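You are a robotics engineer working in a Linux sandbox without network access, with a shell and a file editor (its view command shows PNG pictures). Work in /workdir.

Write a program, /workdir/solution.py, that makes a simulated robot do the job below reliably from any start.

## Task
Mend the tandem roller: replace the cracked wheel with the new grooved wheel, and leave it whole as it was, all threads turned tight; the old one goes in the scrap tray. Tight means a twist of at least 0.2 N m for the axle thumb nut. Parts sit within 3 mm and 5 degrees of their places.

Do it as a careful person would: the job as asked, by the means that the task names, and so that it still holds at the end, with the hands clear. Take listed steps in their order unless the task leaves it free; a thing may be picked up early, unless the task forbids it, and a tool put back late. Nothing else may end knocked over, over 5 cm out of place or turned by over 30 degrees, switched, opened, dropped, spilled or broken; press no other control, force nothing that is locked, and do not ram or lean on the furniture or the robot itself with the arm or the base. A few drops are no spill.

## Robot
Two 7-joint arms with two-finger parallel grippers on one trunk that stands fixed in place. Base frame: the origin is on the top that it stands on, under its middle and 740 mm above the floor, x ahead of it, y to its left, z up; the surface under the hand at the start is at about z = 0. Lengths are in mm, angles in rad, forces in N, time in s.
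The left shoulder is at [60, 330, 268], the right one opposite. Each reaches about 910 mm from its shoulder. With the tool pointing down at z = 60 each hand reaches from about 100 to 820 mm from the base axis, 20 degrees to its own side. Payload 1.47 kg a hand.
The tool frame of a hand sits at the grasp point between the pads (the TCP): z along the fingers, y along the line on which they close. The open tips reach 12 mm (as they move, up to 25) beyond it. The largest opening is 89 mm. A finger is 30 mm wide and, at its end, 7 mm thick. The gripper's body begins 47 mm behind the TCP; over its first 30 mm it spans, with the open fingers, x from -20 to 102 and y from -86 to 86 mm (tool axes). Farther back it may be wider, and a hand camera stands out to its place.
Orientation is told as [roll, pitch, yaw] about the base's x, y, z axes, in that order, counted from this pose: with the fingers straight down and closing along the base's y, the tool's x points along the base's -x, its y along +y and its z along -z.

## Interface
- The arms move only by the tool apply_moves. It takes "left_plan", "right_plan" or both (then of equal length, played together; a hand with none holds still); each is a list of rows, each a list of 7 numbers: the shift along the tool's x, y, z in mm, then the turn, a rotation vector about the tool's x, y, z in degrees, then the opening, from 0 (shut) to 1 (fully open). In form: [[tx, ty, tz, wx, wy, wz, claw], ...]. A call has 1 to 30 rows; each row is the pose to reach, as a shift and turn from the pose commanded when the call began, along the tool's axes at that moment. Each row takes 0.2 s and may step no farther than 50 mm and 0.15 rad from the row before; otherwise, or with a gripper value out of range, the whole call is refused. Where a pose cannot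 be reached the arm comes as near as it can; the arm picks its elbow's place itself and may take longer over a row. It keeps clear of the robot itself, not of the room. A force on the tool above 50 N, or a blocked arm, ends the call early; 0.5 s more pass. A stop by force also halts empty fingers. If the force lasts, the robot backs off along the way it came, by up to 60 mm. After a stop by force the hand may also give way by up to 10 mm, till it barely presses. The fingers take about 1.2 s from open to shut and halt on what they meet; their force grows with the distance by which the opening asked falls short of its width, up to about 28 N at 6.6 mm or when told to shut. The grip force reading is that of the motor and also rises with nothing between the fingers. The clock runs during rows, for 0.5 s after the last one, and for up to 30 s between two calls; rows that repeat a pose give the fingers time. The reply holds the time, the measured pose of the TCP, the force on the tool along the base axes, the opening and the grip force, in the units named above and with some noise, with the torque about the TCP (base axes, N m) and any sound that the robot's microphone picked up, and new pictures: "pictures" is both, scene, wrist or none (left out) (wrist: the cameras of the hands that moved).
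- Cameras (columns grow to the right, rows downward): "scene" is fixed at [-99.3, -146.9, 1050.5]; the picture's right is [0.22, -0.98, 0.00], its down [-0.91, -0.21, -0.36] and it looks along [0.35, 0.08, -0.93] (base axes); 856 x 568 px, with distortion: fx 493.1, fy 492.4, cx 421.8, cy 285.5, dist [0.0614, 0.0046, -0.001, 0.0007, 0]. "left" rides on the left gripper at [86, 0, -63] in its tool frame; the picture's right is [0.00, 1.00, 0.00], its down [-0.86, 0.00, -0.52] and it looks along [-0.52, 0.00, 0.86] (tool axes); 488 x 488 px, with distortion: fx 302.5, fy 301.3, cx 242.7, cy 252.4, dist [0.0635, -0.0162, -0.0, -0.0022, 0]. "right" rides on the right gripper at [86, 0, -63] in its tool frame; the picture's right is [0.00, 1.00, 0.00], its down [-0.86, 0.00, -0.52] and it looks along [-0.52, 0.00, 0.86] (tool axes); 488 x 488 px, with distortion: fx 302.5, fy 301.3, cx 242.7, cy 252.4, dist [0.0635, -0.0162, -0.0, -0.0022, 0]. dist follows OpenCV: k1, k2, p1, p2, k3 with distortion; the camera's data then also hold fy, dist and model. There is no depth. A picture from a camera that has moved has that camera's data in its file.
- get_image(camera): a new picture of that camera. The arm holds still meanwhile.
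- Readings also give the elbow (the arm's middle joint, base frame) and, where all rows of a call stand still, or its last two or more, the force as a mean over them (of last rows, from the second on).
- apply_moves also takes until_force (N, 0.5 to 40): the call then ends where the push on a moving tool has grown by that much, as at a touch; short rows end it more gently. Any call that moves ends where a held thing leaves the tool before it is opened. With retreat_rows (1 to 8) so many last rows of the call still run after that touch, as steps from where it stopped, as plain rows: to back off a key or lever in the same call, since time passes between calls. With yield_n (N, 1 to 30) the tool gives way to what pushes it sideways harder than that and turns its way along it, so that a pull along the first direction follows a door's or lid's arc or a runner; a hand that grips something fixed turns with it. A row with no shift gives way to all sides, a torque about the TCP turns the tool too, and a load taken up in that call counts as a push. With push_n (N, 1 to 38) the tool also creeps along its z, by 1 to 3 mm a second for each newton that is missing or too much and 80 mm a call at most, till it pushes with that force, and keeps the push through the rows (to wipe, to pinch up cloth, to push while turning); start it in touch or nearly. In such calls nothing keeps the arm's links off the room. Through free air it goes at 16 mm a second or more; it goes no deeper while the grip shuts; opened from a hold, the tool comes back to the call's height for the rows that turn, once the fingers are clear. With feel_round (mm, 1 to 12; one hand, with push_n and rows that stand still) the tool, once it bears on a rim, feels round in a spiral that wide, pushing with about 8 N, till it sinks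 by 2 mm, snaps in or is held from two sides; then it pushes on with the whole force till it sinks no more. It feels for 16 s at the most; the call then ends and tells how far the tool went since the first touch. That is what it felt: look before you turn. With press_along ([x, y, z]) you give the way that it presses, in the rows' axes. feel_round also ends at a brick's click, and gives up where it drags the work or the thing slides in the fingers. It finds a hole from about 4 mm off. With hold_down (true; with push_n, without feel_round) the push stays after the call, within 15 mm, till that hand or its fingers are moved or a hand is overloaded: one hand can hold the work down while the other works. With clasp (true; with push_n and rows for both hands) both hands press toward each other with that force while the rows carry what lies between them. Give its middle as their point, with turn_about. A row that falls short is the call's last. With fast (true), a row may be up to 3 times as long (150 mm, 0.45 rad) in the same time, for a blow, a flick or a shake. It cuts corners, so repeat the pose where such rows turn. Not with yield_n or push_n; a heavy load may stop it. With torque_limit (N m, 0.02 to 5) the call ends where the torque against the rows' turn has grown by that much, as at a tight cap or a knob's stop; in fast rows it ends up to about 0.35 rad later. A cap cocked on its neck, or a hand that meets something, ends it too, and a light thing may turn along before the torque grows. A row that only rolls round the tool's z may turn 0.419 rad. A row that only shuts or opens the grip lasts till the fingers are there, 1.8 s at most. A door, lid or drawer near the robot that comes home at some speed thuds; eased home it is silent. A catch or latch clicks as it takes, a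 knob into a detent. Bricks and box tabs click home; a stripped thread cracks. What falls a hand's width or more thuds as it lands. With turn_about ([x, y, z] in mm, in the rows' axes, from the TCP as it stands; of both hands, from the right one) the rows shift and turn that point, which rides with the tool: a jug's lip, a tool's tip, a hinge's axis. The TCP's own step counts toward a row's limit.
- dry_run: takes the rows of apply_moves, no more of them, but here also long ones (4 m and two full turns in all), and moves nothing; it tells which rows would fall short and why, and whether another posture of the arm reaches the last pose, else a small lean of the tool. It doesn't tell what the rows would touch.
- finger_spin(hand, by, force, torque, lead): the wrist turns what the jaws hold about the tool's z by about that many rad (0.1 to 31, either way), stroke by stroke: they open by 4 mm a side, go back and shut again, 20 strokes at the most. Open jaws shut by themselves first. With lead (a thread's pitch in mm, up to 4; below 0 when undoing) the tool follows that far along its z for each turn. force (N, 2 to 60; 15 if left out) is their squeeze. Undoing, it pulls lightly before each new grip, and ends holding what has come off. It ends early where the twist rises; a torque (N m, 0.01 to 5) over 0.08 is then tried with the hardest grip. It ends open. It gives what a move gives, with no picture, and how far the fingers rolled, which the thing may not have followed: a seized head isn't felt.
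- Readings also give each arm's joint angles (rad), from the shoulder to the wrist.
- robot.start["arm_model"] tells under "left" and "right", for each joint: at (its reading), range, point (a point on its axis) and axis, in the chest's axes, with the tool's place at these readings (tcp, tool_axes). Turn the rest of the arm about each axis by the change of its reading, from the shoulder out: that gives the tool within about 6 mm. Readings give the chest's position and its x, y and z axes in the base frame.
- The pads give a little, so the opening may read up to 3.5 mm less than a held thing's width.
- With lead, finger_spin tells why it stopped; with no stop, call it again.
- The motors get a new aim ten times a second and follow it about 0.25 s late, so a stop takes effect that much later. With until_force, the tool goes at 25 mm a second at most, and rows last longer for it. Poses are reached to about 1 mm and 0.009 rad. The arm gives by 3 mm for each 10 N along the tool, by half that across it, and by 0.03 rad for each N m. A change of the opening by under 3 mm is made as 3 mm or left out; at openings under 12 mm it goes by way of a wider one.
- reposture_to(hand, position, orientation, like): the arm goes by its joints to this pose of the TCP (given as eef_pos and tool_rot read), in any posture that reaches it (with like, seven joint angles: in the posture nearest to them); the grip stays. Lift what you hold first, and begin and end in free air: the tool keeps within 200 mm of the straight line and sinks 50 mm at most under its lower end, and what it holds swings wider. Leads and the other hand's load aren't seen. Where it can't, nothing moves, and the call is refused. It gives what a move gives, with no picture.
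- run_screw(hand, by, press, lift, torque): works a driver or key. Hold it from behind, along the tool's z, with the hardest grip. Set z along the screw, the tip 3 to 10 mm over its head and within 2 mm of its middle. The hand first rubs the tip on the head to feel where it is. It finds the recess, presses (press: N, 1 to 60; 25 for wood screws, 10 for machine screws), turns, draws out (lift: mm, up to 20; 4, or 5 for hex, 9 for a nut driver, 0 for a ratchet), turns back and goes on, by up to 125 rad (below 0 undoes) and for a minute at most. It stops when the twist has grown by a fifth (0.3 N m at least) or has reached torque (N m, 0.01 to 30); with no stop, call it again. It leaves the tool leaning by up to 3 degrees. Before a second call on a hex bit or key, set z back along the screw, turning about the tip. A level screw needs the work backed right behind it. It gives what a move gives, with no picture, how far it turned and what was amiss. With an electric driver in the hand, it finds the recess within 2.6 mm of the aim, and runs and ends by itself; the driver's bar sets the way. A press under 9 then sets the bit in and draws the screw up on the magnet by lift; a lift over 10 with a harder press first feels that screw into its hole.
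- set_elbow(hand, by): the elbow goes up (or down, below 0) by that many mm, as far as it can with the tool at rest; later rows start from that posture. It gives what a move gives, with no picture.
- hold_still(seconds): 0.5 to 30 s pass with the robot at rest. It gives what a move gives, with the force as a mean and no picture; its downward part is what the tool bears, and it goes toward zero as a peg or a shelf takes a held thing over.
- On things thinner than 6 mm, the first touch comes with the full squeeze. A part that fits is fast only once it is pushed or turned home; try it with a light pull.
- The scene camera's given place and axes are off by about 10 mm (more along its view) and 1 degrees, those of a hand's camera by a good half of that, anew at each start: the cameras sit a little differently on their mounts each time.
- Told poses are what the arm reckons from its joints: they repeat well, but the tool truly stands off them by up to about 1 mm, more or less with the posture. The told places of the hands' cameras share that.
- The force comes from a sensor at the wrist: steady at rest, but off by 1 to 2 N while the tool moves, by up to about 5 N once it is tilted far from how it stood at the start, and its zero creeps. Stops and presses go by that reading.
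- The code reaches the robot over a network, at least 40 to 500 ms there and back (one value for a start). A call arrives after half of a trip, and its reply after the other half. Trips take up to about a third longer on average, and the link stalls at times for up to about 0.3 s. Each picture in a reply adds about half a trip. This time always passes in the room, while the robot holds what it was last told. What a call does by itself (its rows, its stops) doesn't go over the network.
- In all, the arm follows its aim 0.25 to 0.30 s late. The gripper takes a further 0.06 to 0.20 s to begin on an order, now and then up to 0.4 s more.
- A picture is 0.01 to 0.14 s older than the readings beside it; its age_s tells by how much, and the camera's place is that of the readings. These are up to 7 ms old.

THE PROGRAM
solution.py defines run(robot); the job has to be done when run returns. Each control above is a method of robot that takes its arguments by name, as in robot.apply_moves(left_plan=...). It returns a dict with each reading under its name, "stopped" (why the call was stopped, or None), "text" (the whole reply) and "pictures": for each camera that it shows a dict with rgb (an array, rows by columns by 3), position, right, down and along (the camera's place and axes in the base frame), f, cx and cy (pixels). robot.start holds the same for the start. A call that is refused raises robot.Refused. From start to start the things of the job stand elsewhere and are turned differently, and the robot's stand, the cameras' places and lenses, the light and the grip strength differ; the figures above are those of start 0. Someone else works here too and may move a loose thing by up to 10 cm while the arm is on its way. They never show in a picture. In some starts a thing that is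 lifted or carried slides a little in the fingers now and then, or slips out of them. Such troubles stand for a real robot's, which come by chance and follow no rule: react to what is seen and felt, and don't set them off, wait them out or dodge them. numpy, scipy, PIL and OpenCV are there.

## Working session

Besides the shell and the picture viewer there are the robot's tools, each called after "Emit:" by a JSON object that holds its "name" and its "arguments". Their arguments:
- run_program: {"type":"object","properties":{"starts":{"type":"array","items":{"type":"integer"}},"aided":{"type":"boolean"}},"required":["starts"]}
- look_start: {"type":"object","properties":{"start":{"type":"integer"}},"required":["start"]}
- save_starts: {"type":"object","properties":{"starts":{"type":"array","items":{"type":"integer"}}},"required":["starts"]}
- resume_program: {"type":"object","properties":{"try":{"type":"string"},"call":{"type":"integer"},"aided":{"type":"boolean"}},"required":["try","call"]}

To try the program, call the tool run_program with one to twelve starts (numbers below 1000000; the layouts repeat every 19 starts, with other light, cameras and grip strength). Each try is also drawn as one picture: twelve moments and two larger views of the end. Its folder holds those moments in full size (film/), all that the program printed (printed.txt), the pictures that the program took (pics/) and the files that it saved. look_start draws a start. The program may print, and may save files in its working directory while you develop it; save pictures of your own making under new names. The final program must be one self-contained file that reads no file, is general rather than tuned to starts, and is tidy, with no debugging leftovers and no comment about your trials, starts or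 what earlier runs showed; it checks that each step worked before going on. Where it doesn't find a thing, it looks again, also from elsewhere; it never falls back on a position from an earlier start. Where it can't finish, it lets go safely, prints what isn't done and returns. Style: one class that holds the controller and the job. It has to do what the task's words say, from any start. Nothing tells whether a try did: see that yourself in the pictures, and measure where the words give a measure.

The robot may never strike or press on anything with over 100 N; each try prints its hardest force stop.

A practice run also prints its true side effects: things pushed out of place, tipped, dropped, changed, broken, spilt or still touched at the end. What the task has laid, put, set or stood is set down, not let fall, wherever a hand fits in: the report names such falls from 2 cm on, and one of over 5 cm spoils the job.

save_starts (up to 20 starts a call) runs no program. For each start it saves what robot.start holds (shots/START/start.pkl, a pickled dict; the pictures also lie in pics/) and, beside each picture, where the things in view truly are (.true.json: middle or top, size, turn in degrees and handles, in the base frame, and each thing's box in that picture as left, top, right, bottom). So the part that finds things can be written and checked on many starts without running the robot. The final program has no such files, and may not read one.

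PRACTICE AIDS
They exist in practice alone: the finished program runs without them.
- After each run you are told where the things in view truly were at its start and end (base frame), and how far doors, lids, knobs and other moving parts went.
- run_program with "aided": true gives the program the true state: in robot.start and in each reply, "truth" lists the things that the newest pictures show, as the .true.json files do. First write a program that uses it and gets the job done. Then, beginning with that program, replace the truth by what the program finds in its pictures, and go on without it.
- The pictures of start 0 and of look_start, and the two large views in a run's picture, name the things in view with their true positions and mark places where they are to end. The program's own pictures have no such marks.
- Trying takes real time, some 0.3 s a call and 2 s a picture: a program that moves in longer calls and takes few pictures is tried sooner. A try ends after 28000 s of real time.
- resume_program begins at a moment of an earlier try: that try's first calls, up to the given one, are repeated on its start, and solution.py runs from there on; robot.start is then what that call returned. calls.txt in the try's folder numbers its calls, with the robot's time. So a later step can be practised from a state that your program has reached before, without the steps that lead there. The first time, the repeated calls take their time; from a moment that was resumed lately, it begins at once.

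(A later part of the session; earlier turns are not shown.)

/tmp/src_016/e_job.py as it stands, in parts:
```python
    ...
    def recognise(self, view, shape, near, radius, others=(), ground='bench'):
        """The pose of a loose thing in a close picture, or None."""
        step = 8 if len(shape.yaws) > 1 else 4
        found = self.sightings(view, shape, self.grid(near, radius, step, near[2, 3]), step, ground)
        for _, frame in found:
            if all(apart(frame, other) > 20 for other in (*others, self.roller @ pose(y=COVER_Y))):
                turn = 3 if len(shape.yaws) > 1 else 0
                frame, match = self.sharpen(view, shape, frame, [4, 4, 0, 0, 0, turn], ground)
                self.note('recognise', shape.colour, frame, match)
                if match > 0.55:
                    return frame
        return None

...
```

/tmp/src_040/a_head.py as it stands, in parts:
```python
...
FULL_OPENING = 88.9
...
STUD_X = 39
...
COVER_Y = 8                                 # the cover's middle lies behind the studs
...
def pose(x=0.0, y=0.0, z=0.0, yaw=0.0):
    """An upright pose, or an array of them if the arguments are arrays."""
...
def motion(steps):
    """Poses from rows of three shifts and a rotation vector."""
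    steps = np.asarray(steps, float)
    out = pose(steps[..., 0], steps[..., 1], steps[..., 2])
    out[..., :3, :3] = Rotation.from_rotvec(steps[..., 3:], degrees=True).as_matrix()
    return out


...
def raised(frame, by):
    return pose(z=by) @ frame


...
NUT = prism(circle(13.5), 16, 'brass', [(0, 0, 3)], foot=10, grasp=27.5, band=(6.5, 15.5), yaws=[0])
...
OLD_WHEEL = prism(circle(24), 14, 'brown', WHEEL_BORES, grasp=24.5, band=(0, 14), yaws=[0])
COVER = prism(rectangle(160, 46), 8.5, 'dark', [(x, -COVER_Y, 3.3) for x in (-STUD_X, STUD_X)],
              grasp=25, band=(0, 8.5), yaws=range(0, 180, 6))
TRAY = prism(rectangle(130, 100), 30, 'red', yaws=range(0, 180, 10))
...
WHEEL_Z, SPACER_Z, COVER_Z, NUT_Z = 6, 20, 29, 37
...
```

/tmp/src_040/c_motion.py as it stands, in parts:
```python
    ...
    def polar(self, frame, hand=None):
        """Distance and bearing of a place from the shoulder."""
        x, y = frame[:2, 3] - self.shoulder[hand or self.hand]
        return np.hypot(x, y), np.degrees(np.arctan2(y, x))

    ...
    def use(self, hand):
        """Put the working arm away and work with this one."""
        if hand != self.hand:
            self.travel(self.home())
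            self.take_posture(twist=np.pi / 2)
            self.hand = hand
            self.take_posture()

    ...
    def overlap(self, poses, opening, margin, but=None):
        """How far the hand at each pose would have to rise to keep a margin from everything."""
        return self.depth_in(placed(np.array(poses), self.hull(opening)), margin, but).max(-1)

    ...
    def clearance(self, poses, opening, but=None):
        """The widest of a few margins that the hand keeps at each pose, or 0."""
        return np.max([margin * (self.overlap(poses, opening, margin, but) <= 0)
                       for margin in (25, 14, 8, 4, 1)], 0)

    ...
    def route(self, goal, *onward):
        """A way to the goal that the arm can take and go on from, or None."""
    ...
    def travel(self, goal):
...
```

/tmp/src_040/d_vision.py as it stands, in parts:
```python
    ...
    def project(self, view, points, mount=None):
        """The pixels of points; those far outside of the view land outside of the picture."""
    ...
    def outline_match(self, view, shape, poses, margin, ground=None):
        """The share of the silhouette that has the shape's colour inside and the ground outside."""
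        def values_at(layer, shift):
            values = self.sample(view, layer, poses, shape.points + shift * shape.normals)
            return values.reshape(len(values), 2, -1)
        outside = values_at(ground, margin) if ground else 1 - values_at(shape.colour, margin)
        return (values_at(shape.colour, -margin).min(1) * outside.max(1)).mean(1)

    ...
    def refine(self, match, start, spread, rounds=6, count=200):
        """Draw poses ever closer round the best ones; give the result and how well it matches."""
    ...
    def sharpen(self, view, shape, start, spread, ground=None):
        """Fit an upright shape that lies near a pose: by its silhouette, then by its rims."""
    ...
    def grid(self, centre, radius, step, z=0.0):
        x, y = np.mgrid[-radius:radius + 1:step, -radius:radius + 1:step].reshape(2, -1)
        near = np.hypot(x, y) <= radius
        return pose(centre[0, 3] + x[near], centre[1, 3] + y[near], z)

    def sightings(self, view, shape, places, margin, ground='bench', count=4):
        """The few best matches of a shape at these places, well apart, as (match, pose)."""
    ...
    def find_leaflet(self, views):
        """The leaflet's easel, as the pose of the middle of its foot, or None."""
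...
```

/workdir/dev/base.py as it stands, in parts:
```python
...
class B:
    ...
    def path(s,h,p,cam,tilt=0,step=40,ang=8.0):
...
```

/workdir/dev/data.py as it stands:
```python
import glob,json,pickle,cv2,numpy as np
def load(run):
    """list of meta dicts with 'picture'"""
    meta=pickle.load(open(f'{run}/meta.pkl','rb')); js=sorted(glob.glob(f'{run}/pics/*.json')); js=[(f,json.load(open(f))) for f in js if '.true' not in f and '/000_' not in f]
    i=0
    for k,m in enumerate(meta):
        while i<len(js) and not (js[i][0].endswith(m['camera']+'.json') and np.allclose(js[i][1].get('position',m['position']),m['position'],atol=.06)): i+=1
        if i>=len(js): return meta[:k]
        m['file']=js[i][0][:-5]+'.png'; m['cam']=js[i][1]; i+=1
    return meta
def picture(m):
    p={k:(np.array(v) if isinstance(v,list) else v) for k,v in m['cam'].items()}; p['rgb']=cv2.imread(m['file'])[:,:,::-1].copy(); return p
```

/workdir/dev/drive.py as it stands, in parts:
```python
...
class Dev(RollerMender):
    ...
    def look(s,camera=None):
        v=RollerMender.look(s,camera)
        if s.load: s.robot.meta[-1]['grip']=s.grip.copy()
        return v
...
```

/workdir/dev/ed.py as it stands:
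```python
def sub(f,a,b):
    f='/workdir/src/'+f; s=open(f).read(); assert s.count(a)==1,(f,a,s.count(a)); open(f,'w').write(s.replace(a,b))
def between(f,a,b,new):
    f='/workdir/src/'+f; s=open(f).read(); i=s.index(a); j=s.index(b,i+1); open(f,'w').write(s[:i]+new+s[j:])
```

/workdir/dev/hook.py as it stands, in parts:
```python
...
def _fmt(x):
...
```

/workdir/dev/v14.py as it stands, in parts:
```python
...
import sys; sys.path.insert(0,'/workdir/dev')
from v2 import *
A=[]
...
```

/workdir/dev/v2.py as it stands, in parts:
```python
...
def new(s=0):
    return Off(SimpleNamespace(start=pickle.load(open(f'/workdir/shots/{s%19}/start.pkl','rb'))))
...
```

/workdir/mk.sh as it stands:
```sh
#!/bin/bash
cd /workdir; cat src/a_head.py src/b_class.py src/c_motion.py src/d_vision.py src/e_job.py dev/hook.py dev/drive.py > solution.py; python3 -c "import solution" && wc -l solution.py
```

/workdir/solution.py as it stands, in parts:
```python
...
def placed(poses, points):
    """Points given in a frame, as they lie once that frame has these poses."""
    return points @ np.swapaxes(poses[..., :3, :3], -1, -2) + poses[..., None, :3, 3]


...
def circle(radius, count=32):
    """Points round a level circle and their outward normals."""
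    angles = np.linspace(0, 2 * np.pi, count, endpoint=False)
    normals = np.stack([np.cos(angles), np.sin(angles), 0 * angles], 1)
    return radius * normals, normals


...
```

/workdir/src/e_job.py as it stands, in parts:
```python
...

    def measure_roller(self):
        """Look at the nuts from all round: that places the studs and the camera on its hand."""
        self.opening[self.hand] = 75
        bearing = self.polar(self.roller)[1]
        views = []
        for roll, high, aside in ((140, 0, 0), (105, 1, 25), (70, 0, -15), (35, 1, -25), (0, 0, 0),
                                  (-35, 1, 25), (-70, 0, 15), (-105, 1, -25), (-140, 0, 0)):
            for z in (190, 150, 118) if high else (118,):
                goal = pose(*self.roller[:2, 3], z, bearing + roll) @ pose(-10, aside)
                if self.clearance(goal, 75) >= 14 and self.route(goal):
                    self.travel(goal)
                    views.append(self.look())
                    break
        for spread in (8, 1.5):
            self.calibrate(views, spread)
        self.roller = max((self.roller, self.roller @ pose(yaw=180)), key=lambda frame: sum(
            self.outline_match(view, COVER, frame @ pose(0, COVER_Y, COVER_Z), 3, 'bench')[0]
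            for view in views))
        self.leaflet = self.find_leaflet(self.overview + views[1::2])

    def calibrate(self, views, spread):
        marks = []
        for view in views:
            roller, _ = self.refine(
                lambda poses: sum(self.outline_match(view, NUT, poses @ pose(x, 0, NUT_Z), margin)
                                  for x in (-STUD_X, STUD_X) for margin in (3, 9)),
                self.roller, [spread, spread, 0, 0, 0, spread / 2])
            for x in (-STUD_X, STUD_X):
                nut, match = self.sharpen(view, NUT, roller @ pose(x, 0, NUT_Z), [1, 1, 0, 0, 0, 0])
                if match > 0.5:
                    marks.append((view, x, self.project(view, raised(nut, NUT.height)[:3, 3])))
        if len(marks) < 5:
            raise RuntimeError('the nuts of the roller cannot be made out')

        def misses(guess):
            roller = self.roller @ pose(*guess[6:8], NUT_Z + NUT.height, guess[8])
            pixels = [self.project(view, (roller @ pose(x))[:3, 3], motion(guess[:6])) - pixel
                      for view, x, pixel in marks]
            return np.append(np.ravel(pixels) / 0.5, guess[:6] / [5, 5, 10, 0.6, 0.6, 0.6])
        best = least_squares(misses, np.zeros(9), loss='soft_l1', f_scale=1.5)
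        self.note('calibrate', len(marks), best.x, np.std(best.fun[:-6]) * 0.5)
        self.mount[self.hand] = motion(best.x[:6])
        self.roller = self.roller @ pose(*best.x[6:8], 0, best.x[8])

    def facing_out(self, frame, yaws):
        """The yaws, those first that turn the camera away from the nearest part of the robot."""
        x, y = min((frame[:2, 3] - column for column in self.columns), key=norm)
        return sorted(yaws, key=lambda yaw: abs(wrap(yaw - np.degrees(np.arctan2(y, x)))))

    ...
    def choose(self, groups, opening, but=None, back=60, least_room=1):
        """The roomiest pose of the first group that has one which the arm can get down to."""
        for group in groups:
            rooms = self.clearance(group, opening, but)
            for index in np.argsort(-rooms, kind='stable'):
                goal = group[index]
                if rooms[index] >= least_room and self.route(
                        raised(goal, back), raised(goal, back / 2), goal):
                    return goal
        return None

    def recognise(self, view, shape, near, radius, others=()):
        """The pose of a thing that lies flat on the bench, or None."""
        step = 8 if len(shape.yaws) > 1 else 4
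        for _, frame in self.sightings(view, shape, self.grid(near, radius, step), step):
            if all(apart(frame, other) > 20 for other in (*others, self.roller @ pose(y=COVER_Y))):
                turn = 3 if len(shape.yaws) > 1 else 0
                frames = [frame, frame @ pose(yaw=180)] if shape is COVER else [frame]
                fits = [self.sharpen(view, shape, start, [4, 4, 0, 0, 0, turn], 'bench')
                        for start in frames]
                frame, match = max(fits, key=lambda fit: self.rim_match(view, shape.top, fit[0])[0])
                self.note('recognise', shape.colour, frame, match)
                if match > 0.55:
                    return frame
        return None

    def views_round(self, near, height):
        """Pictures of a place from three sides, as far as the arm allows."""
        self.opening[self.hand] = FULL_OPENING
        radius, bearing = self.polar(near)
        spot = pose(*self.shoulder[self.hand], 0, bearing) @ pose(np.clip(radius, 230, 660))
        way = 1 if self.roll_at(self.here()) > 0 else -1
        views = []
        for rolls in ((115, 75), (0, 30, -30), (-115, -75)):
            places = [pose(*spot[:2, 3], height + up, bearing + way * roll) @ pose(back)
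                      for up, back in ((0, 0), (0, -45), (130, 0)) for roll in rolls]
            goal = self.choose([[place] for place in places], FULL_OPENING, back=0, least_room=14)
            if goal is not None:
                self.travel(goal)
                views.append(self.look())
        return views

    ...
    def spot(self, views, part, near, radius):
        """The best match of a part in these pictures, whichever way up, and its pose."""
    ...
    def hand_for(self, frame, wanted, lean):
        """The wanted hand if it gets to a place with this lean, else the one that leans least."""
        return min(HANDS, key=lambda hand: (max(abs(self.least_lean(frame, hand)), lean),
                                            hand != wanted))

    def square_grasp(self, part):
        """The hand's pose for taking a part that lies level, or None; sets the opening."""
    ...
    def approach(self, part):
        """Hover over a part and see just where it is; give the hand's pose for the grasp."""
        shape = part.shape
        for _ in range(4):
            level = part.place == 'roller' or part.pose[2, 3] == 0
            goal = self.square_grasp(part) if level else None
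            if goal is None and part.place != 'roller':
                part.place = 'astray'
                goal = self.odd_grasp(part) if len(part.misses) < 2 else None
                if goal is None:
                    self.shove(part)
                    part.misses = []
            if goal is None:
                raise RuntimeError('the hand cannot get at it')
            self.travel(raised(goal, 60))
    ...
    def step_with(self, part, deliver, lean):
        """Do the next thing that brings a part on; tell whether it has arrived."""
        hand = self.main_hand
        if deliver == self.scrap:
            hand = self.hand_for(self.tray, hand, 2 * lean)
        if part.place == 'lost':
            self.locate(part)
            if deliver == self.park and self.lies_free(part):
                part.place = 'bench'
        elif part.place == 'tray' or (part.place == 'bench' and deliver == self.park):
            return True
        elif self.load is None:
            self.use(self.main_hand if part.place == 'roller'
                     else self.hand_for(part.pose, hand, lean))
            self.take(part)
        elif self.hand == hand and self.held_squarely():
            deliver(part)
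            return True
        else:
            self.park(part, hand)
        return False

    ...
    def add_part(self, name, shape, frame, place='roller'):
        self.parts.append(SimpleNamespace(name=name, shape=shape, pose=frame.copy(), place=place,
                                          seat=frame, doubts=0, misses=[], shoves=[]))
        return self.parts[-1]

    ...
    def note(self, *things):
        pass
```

View /workdir/v/a.png

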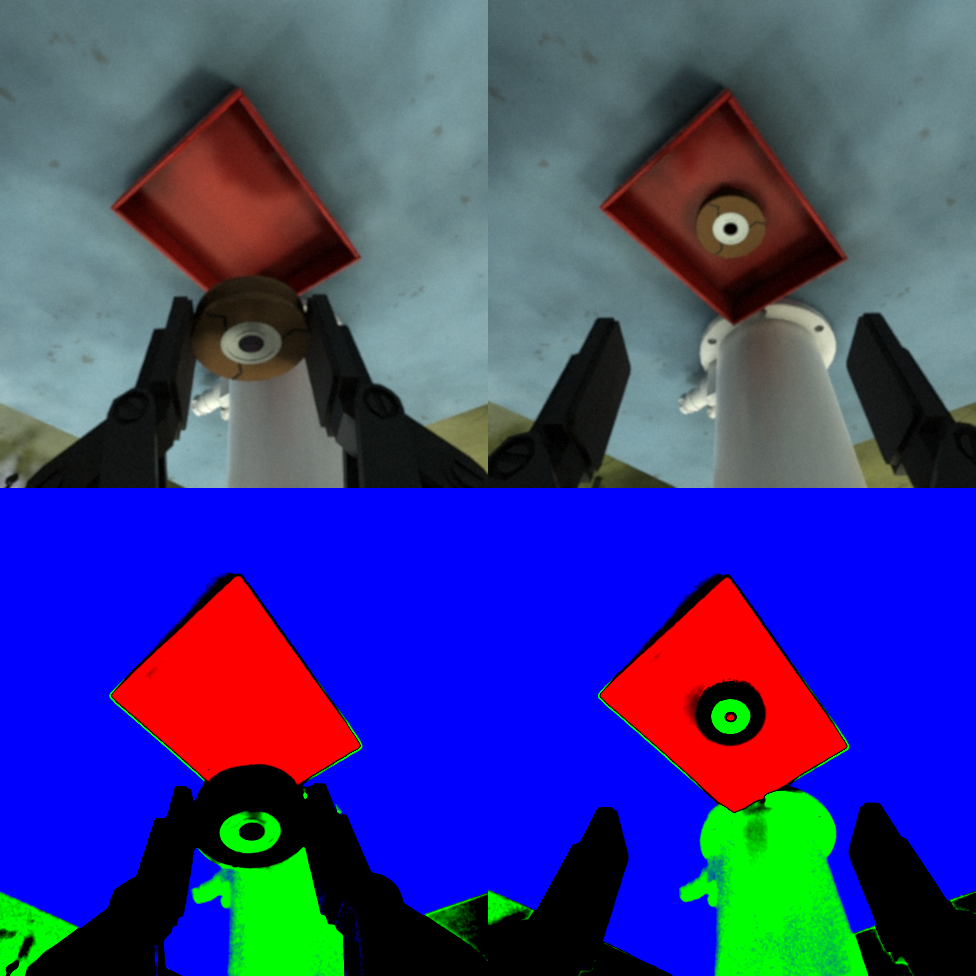

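```bash
cd /workdir && python3 - <<'E'
import sys; sys.path.insert(0,'dev')
from ed import *
f='e_job.py'
sub(f,'''        for spread in (8, 1.5):
            self.calibrate(views, spread)
''','''        for spread in (8, 1.5):
            roller = self.calibrate(views, self.roller, NUT, pose([-STUD_X, STUD_X], 0, NUT_Z), spread)
            if roller is None:
                raise RuntimeError('the nuts of the roller cannot be made out')
            self.roller = roller
''')
between(f,"    def calibrate(self, views, spread):","    def facing_out(",'''    def calibrate(self, views, frame, shape, seats, spread):
        """Fit the camera's place on its hand to parts seated in a frame; give the frame, or None."""
        marks = []
        for view in views:
            near, _ = self.refine(lambda poses: sum(self.outline_match(view, shape, poses @ seat, margin)
                                                    for seat in seats for margin in (3, 9)),
                                  frame, [spread, spread, 0, 0, 0, spread / 2])
            for seat in seats:
                seen, match = self.sharpen(view, shape, near @ seat, [1, 1, 0, 0, 0, 0])
                if match > 0.5:
                    marks.append((view, seat, self.project(view, raised(seen, shape.height)[:3, 3])))
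        if len(marks) < 3 * len(seats) - 1:
            return None

        def misses(guess):
            top = frame @ pose(*guess[6:8], shape.height, guess[8])
            pixels = [self.project(view, (top @ seat)[:3, 3], motion(guess[:6])) - pixel
                      for view, seat, pixel in marks]
            return np.append(np.ravel(pixels) / 0.5, guess[:6] / [5, 5, 10, 0.6, 0.6, 0.6])
        best = least_squares(misses, np.zeros(9), loss='soft_l1', f_scale=1.5)
        self.note('calibrate', len(marks), best.x, np.std(best.fun[:-6]) * 0.5)
        self.mount[self.hand] = motion(best.x[:6])
        return frame @ pose(*best.x[6:8], 0, best.x[8])

''')
sub(f,'''            rooms = self.clearance(group, opening, but)
''','''            rooms = self.clearance(group, opening, but)
            if but is not None:                 # nothing else may come between the fingers
                rooms *= self.overlap(group, but.shape.width, 1, but) <= 0
''')
sub(f,'''        step = 8 if len(shape.yaws) > 1 else 4
        for _, frame in self.sightings(view, shape, self.grid(near, radius, step), step):
''','''        step = 8 if len(shape.yaws) > 1 else 4
        ground = None if shape is TRAY else 'bench'     # nothing else is red
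        for _, frame in self.sightings(view, shape, self.grid(near, radius, step), step, ground):
''')
sub(f,"[4, 4, 0, 0, 0, turn], 'bench')","[4, 4, 0, 0, 0, turn], ground)")
sub(f,'''        self.opening[self.hand] = FULL_OPENING
        radius, bearing = self.polar(near)
''','''        opening = self.opening[self.hand] = 0 if self.load else FULL_OPENING
        radius, bearing = self.polar(near)
''')
sub(f,"for place in places], FULL_OPENING, back=0, least_room=14)","for place in places], opening, back=0, least_room=14)")
sub(f,'''            goal = self.square_grasp(part) if level else None
''','''            if level and self.hand not in self.mount:
                self.calibrate(self.views_round(part.pose, 135), part.pose, shape, [pose()], 8)
            goal = self.square_grasp(part) if level else None
''')
sub(f,'''            self.use(self.main_hand if part.place == 'roller'
                     else self.hand_for(part.pose, hand, lean))
''','''            hand = hand if part.pose[2, 3] == 0 else self.main_hand
            self.use(hand if part.place == 'roller' else self.hand_for(part.pose, hand, lean))
''')
E
./mk.sh; python3 dev/lint.py; cat > /tmp/t.py <<'E'
import sys; sys.path.insert(0,'/workdir/dev')
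from v2 import *
meta=load('runs/041_start19'); m=new(19); m.roller=pose(136,177,0,-90)
for x in meta:
    if 250<x['n']<380 and 'tray' in x['where']:
        m.mount=x['mount']; v=m.view(x['camera'],picture(x)); print(x['n'],x['camera']); m.recognise(v,TRAY,pose(120,-200,0,90),130)
meta=load('runs/041_start12'); m=new(12); m.hand='right'
V=[m.view(x['camera'],picture(x)) for x in meta if 282<x['n']<293]
print(_fmt(m.calibrate(V,pose(293,-48),OLD_WHEEL,[pose()],8)))
m.roller=pose(450,-66); p=m.add_part('x',OLD_WHEEL,pose(293,-48),'lost'); m.spot(V,p,p.pose,160)
V=[m.view(x['camera'],picture(x)) for x in meta if 293<x['n']<306]; m.spot(V,p,p.pose,300)
V=[m.view(x['camera'],picture(x)) for x in meta if 306<x['n']<318]; m.spot(V,p,p.pose,500)
E
sed -i 's/^from v2 import \*/from v2 import *\nfrom solution import _fmt/' /tmp/t.py; python3 /tmp/t.py
```

```text
1640 solution.py
unused methods []
unused globals []
254 right
  ## recognise red <120.3 -200.9 -0.0 y89.7 l0.0> 0.71
302 left
  ## recognise red <119.9 -202.8 -0.0 y90.5 l0.0> 0.45
  ## recognise red <126.2 -134.8 0.0 y91.7 l0.0> 0.12
306 left
  ## recognise red <124.2 -201.5 0.0 y90.4 l0.0> 0.46
  ## recognise red <30.3 -175.9 0.0 y163.4 l0.0> 0.14
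  ## recognise red <198.5 -239.2 -0.0 y154.1 l0.0> 0.15
  ## recognise red <198.6 -155.3 0.0 y26.2 l0.0> 0.12
319 left
  ## recognise red <123.5 -200.2 0.0 y90.5 l0.0> 0.61
331 left
  ## recognise red <120.0 -202.4 0.0 y90.3 l0.0> 0.61
338 left
  ## recognise red <127.2 -203.3 0.0 y90.7 l0.0> 0.45
  ## recognise red <33.0 -174.1 0.0 y164.3 l0.0> 0.17
342 left
  ## recognise red <123.9 -201.5 0.0 y90.3 l0.0> 0.45
  ## recognise red <29.8 -174.4 0.0 y166.1 l0.0> 0.15
  ## recognise red <198.2 -237.6 0.0 y154.1 l0.0> 0.17
  ## recognise red <199.2 -156.7 0.0 y25.2 l0.0> 0.12
355 left
  ## recognise red <123.1 -199.9 -0.0 y90.8 l0.0> 0.71
366 left
  ## recognise red <120.4 -202.5 0.0 y90.3 l0.0> 0.69
373 left
  ## recognise red <127.5 -203.5 0.0 y90.5 l0.0> 0.45
  ## recognise red <33.1 -174.5 0.0 y164.5 l0.0> 0.18
377 left
  ## recognise red <124.6 -201.7 0.0 y90.2 l0.0> 0.45
  ## recognise red <32.3 -176.7 0.0 y164.1 l0.0> 0.16
  ## recognise red <193.1 -250.1 0.0 y147.9 l0.0> 0.13
  ## calibrate 3 [-4.75, 3.0, 1.71, -0.14, -0.21, -0.02, -4.05, 3.29, 0.0] 0.05
<289.0 -44.7 0.0 y0.0 l0.0>
  ## spot brown <289.1 -44.7 14.7 y166.6 l179.0> 1.68 49
  ## spot brown <289.1 -45.1 15.9 y-78.3 l177.3> 1.34 40
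  ## spot brown <289.1 -44.7 19.3 y-159.9 l178.7> 0.83 12
```

```bash
cd /workdir && grep -h "recognise red" runs/04*/log.txt runs/030*/log.txt | awk '{print $NF}' | sort | uniq -c | tr '\n' ';'; grep -A1 "recognise red" runs/041_start19/log.txt | head -4; python3 - <<'E'
import json
d=json.load(open('/workdir/shots/0/pics/000_scene.true.json'))
print([t for t in (d if isinstance(d,list) else d['things']) if 'tray' in t['name']])
E
cat > /tmp/t.py <<'E'
import sys; sys.path.insert(0,'/workdir/dev')
from v2 import *
from solution import _fmt
meta=load('runs/041_start19'); m=new(19); m.roller=pose(136,177,0,-90); A=[]
for x in meta:
    if x['n'] in (254,338,355):
        m.mount=x['mount']; p=picture(x); v=m.view(x['camera'],p); print(x['n'],x['camera'],[t for t in x['truth'] if 'tray' in t['name']])
        f,ma=m.sharpen(v,TRAY,pose(120,-202,0,90),[4,4,0,0,0,3]); print(_fmt(f),ma)
        g,ma=m.sharpen(v,TRAY,pose(120,-202,0,90),[4,4,6,0,0,3]); print(_fmt(g),ma)
        im=cv2.resize(p['rgb'][:,:,::-1],None,fx=1.3,fy=1.3)
        for q in m.project(v,placed(f,TRAY.points)): cv2.circle(im,tuple(int(a*1.3) for a in q),1,(0,255,0),-1)
        A.append(im)
cv2.imwrite('v/a.png',np.hstack(A))
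E
python3 /tmp/t.py
```

```text
      2 0.42;      1 0.43;     16 0.44;     21 0.45;      2 0.54;      1 0.57;      5 0.58;      3 0.59;      1 0.60;      2 0.61;      7 0.62;      2 0.63;      4 0.64;      4 0.65;      3 0.66;      3 0.67;      4 0.68;      3 0.69;      4 0.70;      6 0.71;      2 0.73;      2 0.74;      4 0.75;      2 0.76;      3 0.77;      2 0.80;      3 0.82;      1 0.83;      1 0.85;      1 0.88;      1 0.92;      2 0.93;      2 0.94;      3 0.95;      3 0.96;      5 0.97;      3 0.98;      2 0.99;      1 1.00;254 374.6 ## recognise red <120.4 -200.8 0.0 y90.0 l0.0> 0.71
254 374.6    truth cracked[130.0, -179.0, 109.0]y-25.0t8 scrap t[120.0, -200.0, 15.0]y-90.0t0
--
302 445.1 ## recognise red <120.0 -202.6 0.0 y90.6 l0.0> 0.44
[{'name': 'scrap tray', 'top': [120.0, -200.0, 4.0], 'size': [120.0, 90.0], 'yaw': -90.0}, {'name': 'scrap tray', 'centre': [120.0, -200.0, 15.0], 'size': [130.0, 100.0, 30.0], 'yaw': -90.0, 'tilt': 0, 'foot_top_z': [0.0, 30.0], 'box': [435, 336, 505, 398]}]
254 right [{'name': 'scrap tray', 'top': [120.0, -200.0, 4.0], 'size': [120.0, 90.0], 'yaw': -90.0}, {'name': 'scrap tray', 'centre': [120.0, -200.0, 15.0], 'size': [130.0, 100.0, 30.0], 'yaw': -90.0, 'tilt': 0, 'foot_top_z': [0.0, 30.0]}]
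<120.3 -201.0 0.0 y89.7 l0.0> 0.7089579105377197
<119.8 -201.5 -2.3 y89.9 l0.0> 0.734743058681488
338 left [{'name': 'scrap tray', 'top': [120.0, -200.0, 4.0], 'size': [120.0, 90.0], 'yaw': -90.0}, {'name': 'scrap tray', 'centre': [120.0, -200.0, 15.0], 'size': [130.0, 100.0, 30.0], 'yaw': -90.0, 'tilt': 0, 'foot_top_z': [0.0, 30.0]}]
<119.8 -203.5 0.0 y90.4 l0.0> 0.4487517774105072
<119.3 -204.2 -16.1 y90.3 l0.0> 0.9976431131362915
355 left [{'name': 'scrap tray', 'top': [120.0, -200.0, 4.0], 'size': [120.0, 90.0], 'yaw': -90.0}, {'name': 'scrap tray', 'centre': [120.0, -200.0, 15.0], 'size': [130.0, 100.0, 30.0], 'yaw': -90.0, 'tilt': 0, 'foot_top_z': [0.0, 30.0]}]
<123.1 -199.9 0.0 y90.8 l0.0> 0.7084649205207825
<120.6 -195.0 -11.3 y90.7 l0.0> 0.8584083318710327
```

View /workdir/v/a.png

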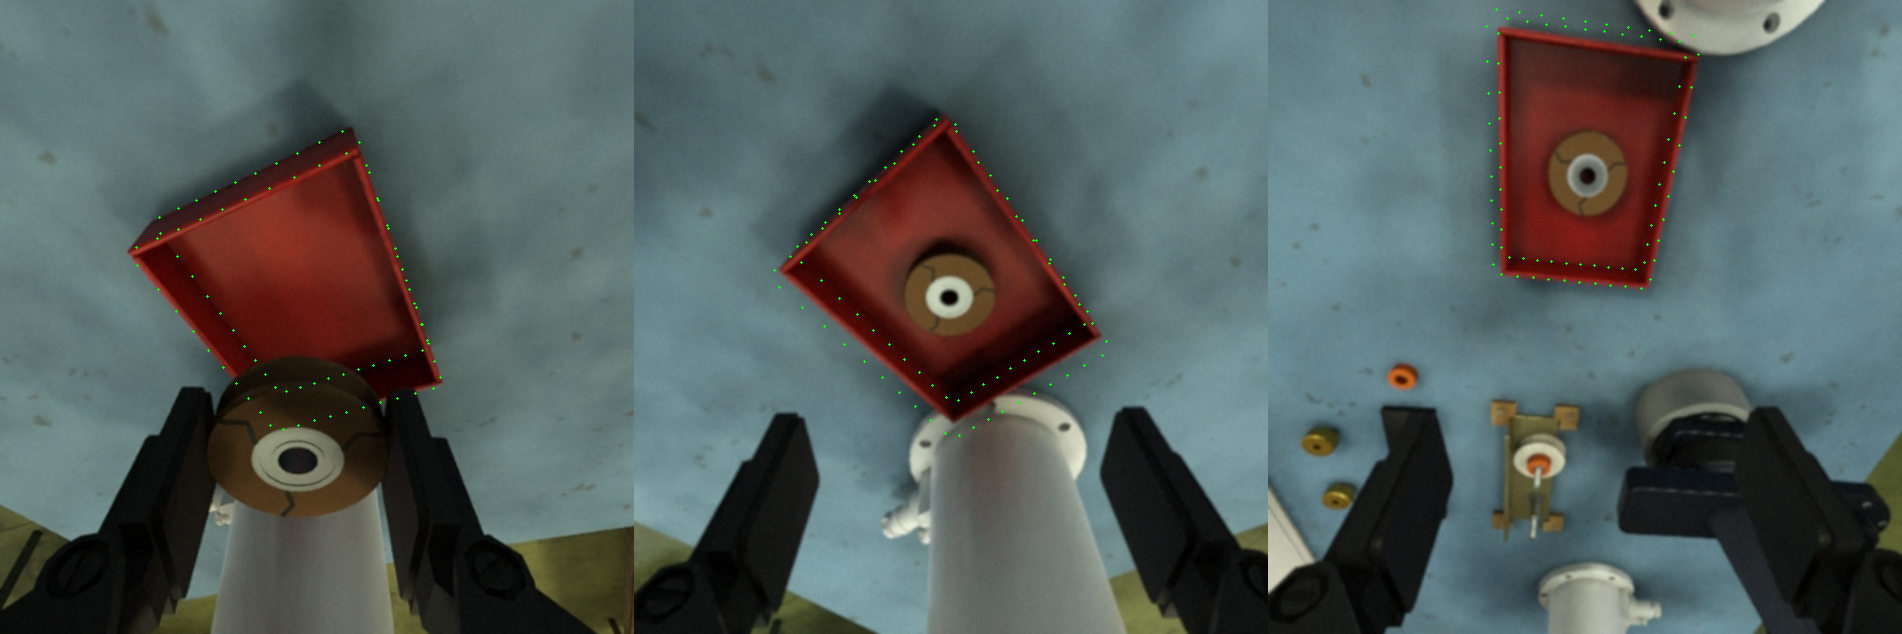

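```bash
cd /workdir && python3 - <<'E'
import sys; sys.path.insert(0,'dev')
from ed import *
f='e_job.py'
between(f,"    def measure_roller(self):","    def facing_out(",'''    def measure_roller(self):
        """Look at the nuts from all round: that places the studs and the camera on its hand."""
        views = self.views_all_round(self.roller)
        roller = self.calibrate(views, self.roller, NUT, pose([-STUD_X, STUD_X], 0, NUT_Z))
        if roller is None:
            raise RuntimeError('the nuts of the roller cannot be made out')
        self.roller = max((roller, roller @ pose(yaw=180)), key=lambda frame: sum(
            self.outline_match(view, COVER, frame @ pose(0, COVER_Y, COVER_Z), 3, 'bench')[0]
            for view in views))
        self.leaflet = self.find_leaflet(self.overview + views[1::2])

    def views_all_round(self, frame):
        """Close pictures of a place from many sides and heights."""
        self.opening[self.hand] = 75
        bearing = self.polar(frame)[1]
        views = []
        for roll, high, aside in ((140, 0, 0), (105, 1, 25), (70, 0, -15), (35, 1, -25), (0, 0, 0),
                                  (-35, 1, 25), (-70, 0, 15), (-105, 1, -25), (-140, 0, 0)):
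            for z in (190, 150, 118) if high else (118,):
                goal = pose(*frame[:2, 3], z, bearing + roll) @ pose(-10, aside)
                if self.clearance(goal, 75) >= 14 and self.route(goal):
                    self.travel(goal)
                    views.append(self.look())
                    break
        return views

    def marks_in(self, view, frame, shape, seats, spread):
        """For each part seated in a frame that shows well: its seat and the pixel of its top."""
        near, _ = self.refine(lambda poses: sum(self.outline_match(view, shape, poses @ seat, margin)
                                                for seat in seats for margin in (3, 9)),
                              frame, [spread, spread, 0, 0, 0, spread / 2])
        fits = [self.sharpen(view, shape, near @ seat, [1, 1, 0, 0, 0, 0]) for seat in seats]
        return [(seat, self.project(view, raised(seen, shape.height)[:3, 3]))
                for seat, (seen, match) in zip(seats, fits) if match > 0.5]

    def calibrate(self, views, frame, shape, seats):
        """Fit the camera's place on its hand to parts seated in a frame; give the frame, or None."""
        def misses(guess, frame, marks):
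            top = frame @ pose(*guess[6:8], shape.height, guess[8])
            pixels = [self.project(view, (top @ seat)[:3, 3], motion(guess[:6])) - pixel
                      for view, seat, pixel in marks]
            return np.append(np.ravel(pixels) / 0.5, guess[:6] / [5, 5, 10, 0.6, 0.6, 0.6])
        for spread in (8, 1.5):
            marks = [(view, *mark) for view in views
                     for mark in self.marks_in(view, frame, shape, seats, spread)]
            if len(marks) <= 2 * len(seats):
                return None
            best = least_squares(misses, np.zeros(9), args=(frame, marks), loss='soft_l1', f_scale=1.5)
            self.note('calibrate', len(marks), best.x, np.std(best.fun[:-6]) * 0.5)
            self.mount[self.hand] = motion(best.x[:6])
            frame = frame @ pose(*best.x[6:8], 0, best.x[8])
        return frame

''')
sub(f,"self.calibrate(self.views_round(part.pose, 135), part.pose, shape, [pose()], 8)","self.calibrate(self.views_all_round(part.pose), part.pose, shape, [pose()])")
sub(f,"                if match > 0.55:\n                    return frame","                if match > (0.35 if shape is TRAY else 0.55):\n                    return frame")
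E
./mk.sh; python3 dev/lint.py
```

```text
1646 solution.py
unused methods []
unused globals []
```

Emit:
{"name": "run_program", "arguments": {"starts": [0,19,12,14], "aided": true}}

```text
start 0: the program ran to its end; ended at 828 s after 582 calls; force stops 0; side effects: none; picture: runs/042_start0/film.png
truly, at the start (base frame, mm): grooved wheel middle [317.0, 239.0, 7.0], turned 117.0 degrees; grooved wheel middle [135.0, 61.0, 13.0], turned -90.0 degrees; carriage cover middle [143.0, 100.0, 34.0], turned -90.0 degrees; axle thumb nut middle [135.0, 139.0, 45.0], turned -90.0 degrees; axle thumb nut middle [135.0, 61.0, 45.0], turned -90.0 degrees; cracked wheel middle [135.0, 139.0, 13.0], turned -90.0 degrees; scrap tray top [120.0, -200.0, 4.0], turned -90.0 degrees; leaflet middle [494.0, 183.0, 133.0], turned -85.0 degrees; scrap tray middle [120.0, -200.0, 15.0], turned -90.0 degrees
truly, at the end (base frame, mm): grooved wheel middle [135.0, 139.0, 13.0], turned 170.0 degrees; grooved wheel middle [136.0, 61.0, 13.0], turned -96.0 degrees; carriage cover middle [144.0, 100.0, 33.0], turned -90.0 degrees; axle thumb nut middle [136.0, 138.0, 45.0], turned 23.0 degrees; axle thumb nut middle [135.0, 60.0, 45.0], turned -126.0 degrees; cracked wheel middle [121.0, -199.0, 11.0], turned -131.0 degrees; scrap tray top [120.0, -200.0, 4.0], turned -90.0 degrees
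The roller is mended, and the cracked wheel lies in the scrap tray.
139:thumb :it left the fingers 264:cracke:it does not come to rest where it  330:cracke:the fingers did not close on it tw0.34 tw0.30

start 19: the program ran to its end; ended at 822 s after 547 calls; force stops 0; side effects: none; picture: runs/042_start19/film.png
truly, at the start (base frame, mm): grooved wheel middle [317.0, 239.0, 7.0], turned 117.0 degrees; grooved wheel middle [135.0, 61.0, 13.0], turned -90.0 degrees; carriage cover middle [143.0, 100.0, 34.0], turned -90.0 degrees; axle thumb nut middle [135.0, 139.0, 45.0], turned -90.0 degrees; axle thumb nut middle [135.0, 61.0, 45.0], turned -90.0 degrees; cracked wheel middle [135.0, 139.0, 13.0], turned -90.0 degrees; scrap tray top [120.0, -200.0, 4.0], turned -90.0 degrees; leaflet middle [494.0, 183.0, 133.0], turned -85.0 degrees; short offcut middle [755.0, -146.0, 422.0], turned 88.0 degrees; scrap tray middle [120.0, -200.0, 15.0], turned -90.0 degrees
truly, at the end (base frame, mm): grooved wheel middle [135.0, 139.0, 13.0], turned -174.0 degrees; grooved wheel middle [135.0, 61.0, 13.0], turned -90.0 degrees; carriage cover middle [143.0, 99.0, 33.0], turned -91.0 degrees; axle thumb nut middle [135.0, 139.0, 45.0], turned 16.0 degrees; axle thumb nut middle [135.0, 61.0, 45.0], turned -130.0 degrees; cracked wheel middle [120.0, -199.0, 11.0], turned -98.0 degrees; scrap tray top [120.0, -200.0, 4.0], turned -90.0 degrees; short offcut middle [755.0, -146.0, 422.0], turned 88.0 degrees; gasket reel middle [850.0, -400.0, 464.0], turned 94.0 degrees
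The roller is mended, and the cracked wheel lies in the scrap tray.
257:cracke:it does not come to rest where it  tw0.36 tw0.34

start 12: the program ran to its end; ended at 791 s after 578 calls; force stops 0; side effects: none; picture: runs/042_start12/film.png
truly, at the start (base frame, mm): grooved wheel middle [143.0, -9.0, 7.0], turned 161.0 degrees; grooved wheel middle [489.0, -65.0, 13.0], turned 0.0 degrees; carriage cover middle [450.0, -57.0, 34.0], turned 0.0 degrees; axle thumb nut middle [411.0, -65.0, 45.0], turned 0.0 degrees; axle thumb nut middle [489.0, -65.0, 45.0], turned 0.0 degrees; cracked wheel middle [411.0, -65.0, 13.0], turned 0.0 degrees; scrap tray top [750.0, -80.0, 4.0], turned 0.0 degrees; leaflet middle [585.0, 208.0, 133.0], turned 19.0 degrees; tandem roller carriage middle [450.0, -57.0, 24.0], turned 0.0 degrees
truly, at the end (base frame, mm): grooved wheel middle [410.0, -65.0, 13.0], turned 74.0 degrees; grooved wheel middle [489.0, -65.0, 13.0], turned 1.0 degrees; carriage cover middle [450.0, -56.0, 33.0], turned -1.0 degrees; axle thumb nut middle [411.0, -65.0, 45.0], turned 35.0 degrees; axle thumb nut middle [489.0, -65.0, 45.0], turned 17.0 degrees; cracked wheel middle [737.0, -77.0, 11.0], turned 17.0 degrees; scrap tray top [750.0, -80.0, 4.0], turned 0.0 degrees; short offcut middle [696.0, 555.0, 422.0], turned 178.0 degrees; short offcut middle [684.0, 620.0, 422.0], turned 179.0 degrees
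The roller is mended, and the cracked wheel lies in the scrap tray.
250:cracke:it left the fingers p p p tw0.33 tw0.33

start 14: the program ran to its end; ended at 812 s after 493 calls; force stops 0; side effects: none; picture: runs/042_start14/film.png
truly, at the start (base frame, mm): grooved wheel middle [188.0, -94.0, 7.0], turned -79.0 degrees; grooved wheel middle [389.0, -65.0, 13.0], turned 0.0 degrees; carriage cover middle [350.0, -57.0, 34.0], turned 0.0 degrees; axle thumb nut middle [311.0, -65.0, 45.0], turned 0.0 degrees; axle thumb nut middle [389.0, -65.0, 45.0], turned 0.0 degrees; cracked wheel middle [311.0, -65.0, 13.0], turned 0.0 degrees; scrap tray top [650.0, -80.0, 4.0], turned 0.0 degrees; leaflet middle [481.0, 155.0, 133.0], turned 8.0 degrees; tandem roller carriage middle [350.0, -57.0, 24.0], turned 0.0 degrees; scrap tray middle [650.0, -80.0, 15.0], turned 0.0 degrees
truly, at the end (base frame, mm): grooved wheel middle [311.0, -65.0, 13.0], turned -140.0 degrees; grooved wheel middle [390.0, -65.0, 13.0], turned 0.0 degrees; carriage cover middle [350.0, -57.0, 33.0], turned -1.0 degrees; axle thumb nut middle [311.0, -65.0, 45.0], turned 66.0 degrees; axle thumb nut middle [389.0, -65.0, 45.0], turned 58.0 degrees; cracked wheel middle [638.0, -80.0, 11.0], turned 90.0 degrees; scrap tray top [650.0, -80.0, 4.0], turned 0.0 degrees
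The roller is mended, and the cracked wheel lies in the scrap tray.
291:spacer:it slid in the fingers tw0.31 tw0.36
```

```bash
cd /workdir; for s in 0 19 12 14; do echo == $s; grep -A1 "## calibrate\|recognise\|TROUBLE\|## spot\|scrapped" runs/042_start$s/log.txt | grep "##\|truth" | cut -c1-170; done
```

```text
== 0
86 87.3 ## calibrate 18 [-0.56, 2.58, -11.72, 0.05, 0.61, 0.16, -1.61, -5.63, -0.02] 0.27
86 87.3 ## calibrate 18 [-0.31, 2.64, -11.59, 0.09, 0.55, 0.19, 0.1, 0.14, -0.03] 0.24
86 87.3 ## leaflet <402.5 176.4 0.0 y-84.5 l0.0> 27.63
139 185.0 ## TROUBLE thumb nut it left the fingers
153 199.2 ## spot brass <329.2 144.6 -0.3 y-2.2 l0.9> 1.89 310
153 199.2    truth axle th[329.0, 145.0, 8.0]y-74.0t0
258 360.0 ## recognise red <120.7 -200.5 0.0 y89.8 l0.0> 0.69
258 360.0    truth cracked[131.0, -180.0, 109.0]y-26.0t8 scrap t[120.0, -200.0, 15.0]y-90.0t0
264 366.4 ## TROUBLE cracked wheel it does not come to rest where it should
284 387.9 ## spot brown <315.1 -18.5 13.8 y175.6 l178.7> 1.67 45
284 387.9    truth cracked[315.0, -18.0, 7.0]y-152.0t0
324 422.2 ## calibrate 9 [-5.98, 4.61, -3.39, -0.8, 0.29, 0.17, -0.22, 1.65, 0.0] 0.27
324 422.2 ## calibrate 9 [-5.98, 4.42, -0.76, -0.51, 0.34, -0.03, 0.04, -0.02, 0.0] 0.30
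330 434.8 ## TROUBLE cracked wheel the fingers did not close on it
344 453.0 ## spot brown <280.9 -111.7 14.2 y-135.2 l179.8> 1.54 46
344 453.0    truth cracked[281.0, -113.0, 7.0]y-149.0t0
356 465.5 ## spot brown <280.5 -111.3 14.2 y-6.2 l179.0> 1.64 50
356 465.5    truth cracked[281.0, -113.0, 7.0]y-149.0t0
368 485.5 ## recognise red <120.7 -198.2 0.0 y90.3 l0.0> 0.74
368 485.5    truth cracked[120.0, -201.0, 110.0]y-79.0t0 scrap t[120.0, -200.0, 15.0]y-90.0t0
379 497.8 ## recognise red <120.8 -198.1 0.0 y90.1 l0.0> 0.99
379 497.8    truth cracked[121.0, -199.0, 11.0]y-131.0t0 scrap t[120.0, -200.0, 15.0]y-90.0t0
379 497.8 ## scrapped [[0.65, <122.8 -200.1 4.0 y0.0 l0.0>]]
387 515.8 ## recognise white <317.6 238.9 0.0 y0.0 l0.0> 0.99
387 515.8    truth grooved[317.0, 239.0, 7.0]y117.0t0
405 539.8 ## recognise orange <216.1 -39.7 0.0 y0.0 l0.0> 1.00
405 539.8    truth spacer [216.0, -40.0, 5.0]y-121.0t0
421 560.3 ## recognise dark <255.4 98.9 0.0 y-90.0 l0.0> 0.89
421 560.3    truth carriag[255.0, 99.0, 4.0]y-90.0t0
439 583.9 ## recognise brass <329.9 144.1 0.0 y0.0 l0.0> 1.00
439 583.9    truth axle th[329.0, 145.0, 8.0]y-74.0t0
502 695.3 ## recognise brass <335.3 60.0 0.0 y0.0 l0.0> 0.86
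502 695.3    truth axle th[335.0, 60.0, 8.0]y-78.0t0
== 19
86 92.9 ## calibrate 18 [3.36, 1.05, 5.11, 0.12, 0.46, -0.67, 3.3, 1.84, 0.92] 0.39
86 92.9 ## calibrate 18 [3.28, 1.39, 5.04, 0.19, 0.48, -0.66, 0.01, -0.05, 0.08] 0.28
86 92.9 ## leaflet <402.4 172.9 0.0 y-84.0 l0.0> 27.40
251 373.5 ## recognise red <120.4 -201.0 0.0 y89.8 l0.0> 0.72
251 373.5    truth cracked[130.0, -179.0, 109.0]y-25.0t8 scrap t[120.0, -200.0, 15.0]y-90.0t0
257 380.1 ## TROUBLE cracked wheel it does not come to rest where it should
277 403.1 ## spot brown <334.9 -19.1 13.8 y-75.9 l178.9> 1.77 48
277 403.1    truth cracked[335.0, -19.0, 7.0]y-150.0t0
317 440.1 ## calibrate 9 [-3.35, -3.34, -13.77, -1.57, 0.49, 0.65, 0.57, 1.47, 0.0] 0.68
317 440.1 ## calibrate 9 [-3.26, -2.84, -12.97, -1.32, 0.46, 0.99, -0.12, 0.4, 0.0] 0.31
329 462.8 ## recognise red <121.4 -198.8 0.0 y89.9 l0.0> 0.80
329 462.8    truth cracked[120.0, -202.0, 111.0]y-47.0t0 scrap t[120.0, -200.0, 15.0]y-90.0t0
340 475.7 ## recognise red <121.2 -197.5 0.0 y90.0 l0.0> 1.00
340 475.7    truth cracked[120.0, -199.0, 11.0]y-98.0t0 scrap t[120.0, -200.0, 15.0]y-90.0t0
340 475.7 ## scrapped [[0.80, <119.2 -199.5 4.0 y0.0 l0.0>]]
348 494.2 ## recognise white <317.5 238.7 0.0 y0.0 l0.0> 0.96
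348 494.2    truth grooved[317.0, 239.0, 7.0]y117.0t0
368 524.0 ## recognise orange <255.3 -20.8 0.0 y0.0 l0.0> 1.00
368 524.0    truth spacer [255.0, -20.0, 5.0]y0.0t0
387 549.2 ## recognise dark <254.9 100.0 0.0 y-90.1 l0.0> 1.00
387 549.2    truth carriag[255.0, 100.0, 4.0]y-90.0t0
405 573.7 ## recognise brass <335.3 139.6 0.0 y0.0 l0.0> 1.00
405 573.7    truth axle th[334.0, 140.0, 8.0]y-81.0t0
477 697.6 ## recognise brass <335.4 60.0 0.0 y0.0 l0.0> 0.86
477 697.6    truth axle th[335.0, 60.0, 8.0]y-82.0t0
== 12
87 82.0 ## calibrate 17 [-1.69, 1.87, 9.49, -0.16, -0.62, 0.55, -2.49, 4.5, -0.51] 0.49
87 82.0 ## calibrate 16 [-2.56, 1.96, 8.53, -0.28, -0.29, 0.32, 0.04, 0.06, 0.14] 0.37
87 82.0 ## leaflet <607.3 116.0 0.0 y19.6 l0.0> 23.59
250 347.6 ## TROUBLE cracked wheel it left the fingers
263 360.8 ## spot brown <451.4 -111.9 15.0 y-80.4 l176.8> 1.41 50
263 360.8    truth cracked[452.0, -110.0, 7.0]y18.0t0
275 372.5 ## spot brown <451.0 -111.8 14.4 y-171.7 l178.7> 1.57 54
275 372.5    truth cracked[452.0, -110.0, 7.0]y18.0t0
315 406.8 ## calibrate 9 [-5.45, 3.21, 0.35, -0.05, -0.1, 0.58, 0.61, 2.28, 0.0] 0.30
315 406.8 ## calibrate 9 [-5.51, 3.47, 1.02, 0.05, -0.1, 0.56, -0.02, 0.02, 0.0] 0.30
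326 428.5 ## recognise red <750.1 -79.1 0.0 y-0.1 l0.0> 0.75
326 428.5    truth cracked[726.0, -76.0, 108.0]y-50.0t6 scrap t[750.0, -80.0, 15.0]y0.0t0
337 441.7 ## recognise red <750.2 -78.8 0.0 y-0.2 l0.0> 0.91
337 441.7    truth cracked[737.0, -77.0, 11.0]y17.0t0 scrap t[750.0, -80.0, 15.0]y0.0t0
337 441.7 ## scrapped [[0.98, <736.2 -76.8 4.0 y0.0 l0.0>]]
345 456.9 ## recognise white <141.9 -11.1 0.0 y0.0 l0.0> 1.00
345 456.9    truth grooved[143.0, -9.0, 7.0]y161.0t0
368 485.9 ## recognise orange <349.7 33.7 0.0 y0.0 l0.0> 1.00
368 485.9    truth spacer [350.0, 35.0, 5.0]y-31.0t0
387 508.5 ## recognise dark <449.4 -166.8 -0.0 y0.0 l0.0> 0.94
387 508.5    truth carriag[450.0, -165.0, 4.0]y0.0t0
418 543.1 ## recognise brass <309.8 -126.9 0.0 y0.0 l0.0> 1.00
418 543.1    truth axle th[310.0, -126.0, 8.0]y96.0t0
491 658.4 ## recognise brass <589.8 12.9 0.0 y0.0 l0.0> 1.00
491 658.4    truth axle th[589.0, 15.0, 8.0]y44.0t0
== 14
85 96.6 ## calibrate 18 [0.55, -2.93, 4.26, -0.4, 0.37, -0.08, 19.98, -3.3, -0.83] 0.37
85 96.6 ## calibrate 18 [0.45, -2.1, 3.89, -0.19, 0.42, -0.34, 0.08, -0.01, 0.24] 0.32
85 96.6 ## leaflet <484.8 60.6 0.0 y8.1 l0.0> 20.89
243 399.6 ## recognise red <649.9 -80.7 0.0 y-0.1 l0.0> 0.80
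243 399.6    truth cracked[639.0, -84.0, 111.0]y115.0t0 scrap t[650.0, -80.0, 15.0]y0.0t0
254 413.1 ## recognise red <650.2 -80.8 0.0 y0.0 l0.0> 1.00
254 413.1    truth cracked[638.0, -80.0, 11.0]y90.0t0 scrap t[650.0, -80.0, 15.0]y0.0t0
254 413.1 ## scrapped [[0.98, <636.2 -82.8 4.0 y0.0 l0.0>]]
258 418.7 ## recognise white <187.4 -95.2 0.0 y0.0 l0.0> 0.99
258 418.7    truth grooved[188.0, -94.0, 7.0]y-79.0t0
280 452.0 ## recognise orange <231.7 -168.0 0.0 y0.0 l0.0> 1.00
280 452.0    truth spacer [232.0, -167.0, 5.0]y-90.0t0
291 467.9 ## TROUBLE spacer it slid in the fingers
311 493.1 ## spot orange <230.3 -167.6 9.4 y37.7 l178.2> 1.87 215
311 493.1    truth spacer [231.0, -167.0, 5.0]y74.0t0
334 530.2 ## recognise dark <349.7 -167.1 0.0 y-0.1 l0.0> 0.93
334 530.2    truth carriag[350.0, -166.0, 4.0]y0.0t0
351 553.7 ## recognise brass <310.2 -266.5 0.0 y0.0 l0.0> 0.99
351 553.7    truth axle th[310.0, -266.0, 8.0]y97.0t0
418 678.0 ## recognise brass <491.9 -46.8 0.0 y0.0 l0.0> 0.98
418 678.0    truth axle th[492.0, -45.0, 8.0]y66.0t0
```

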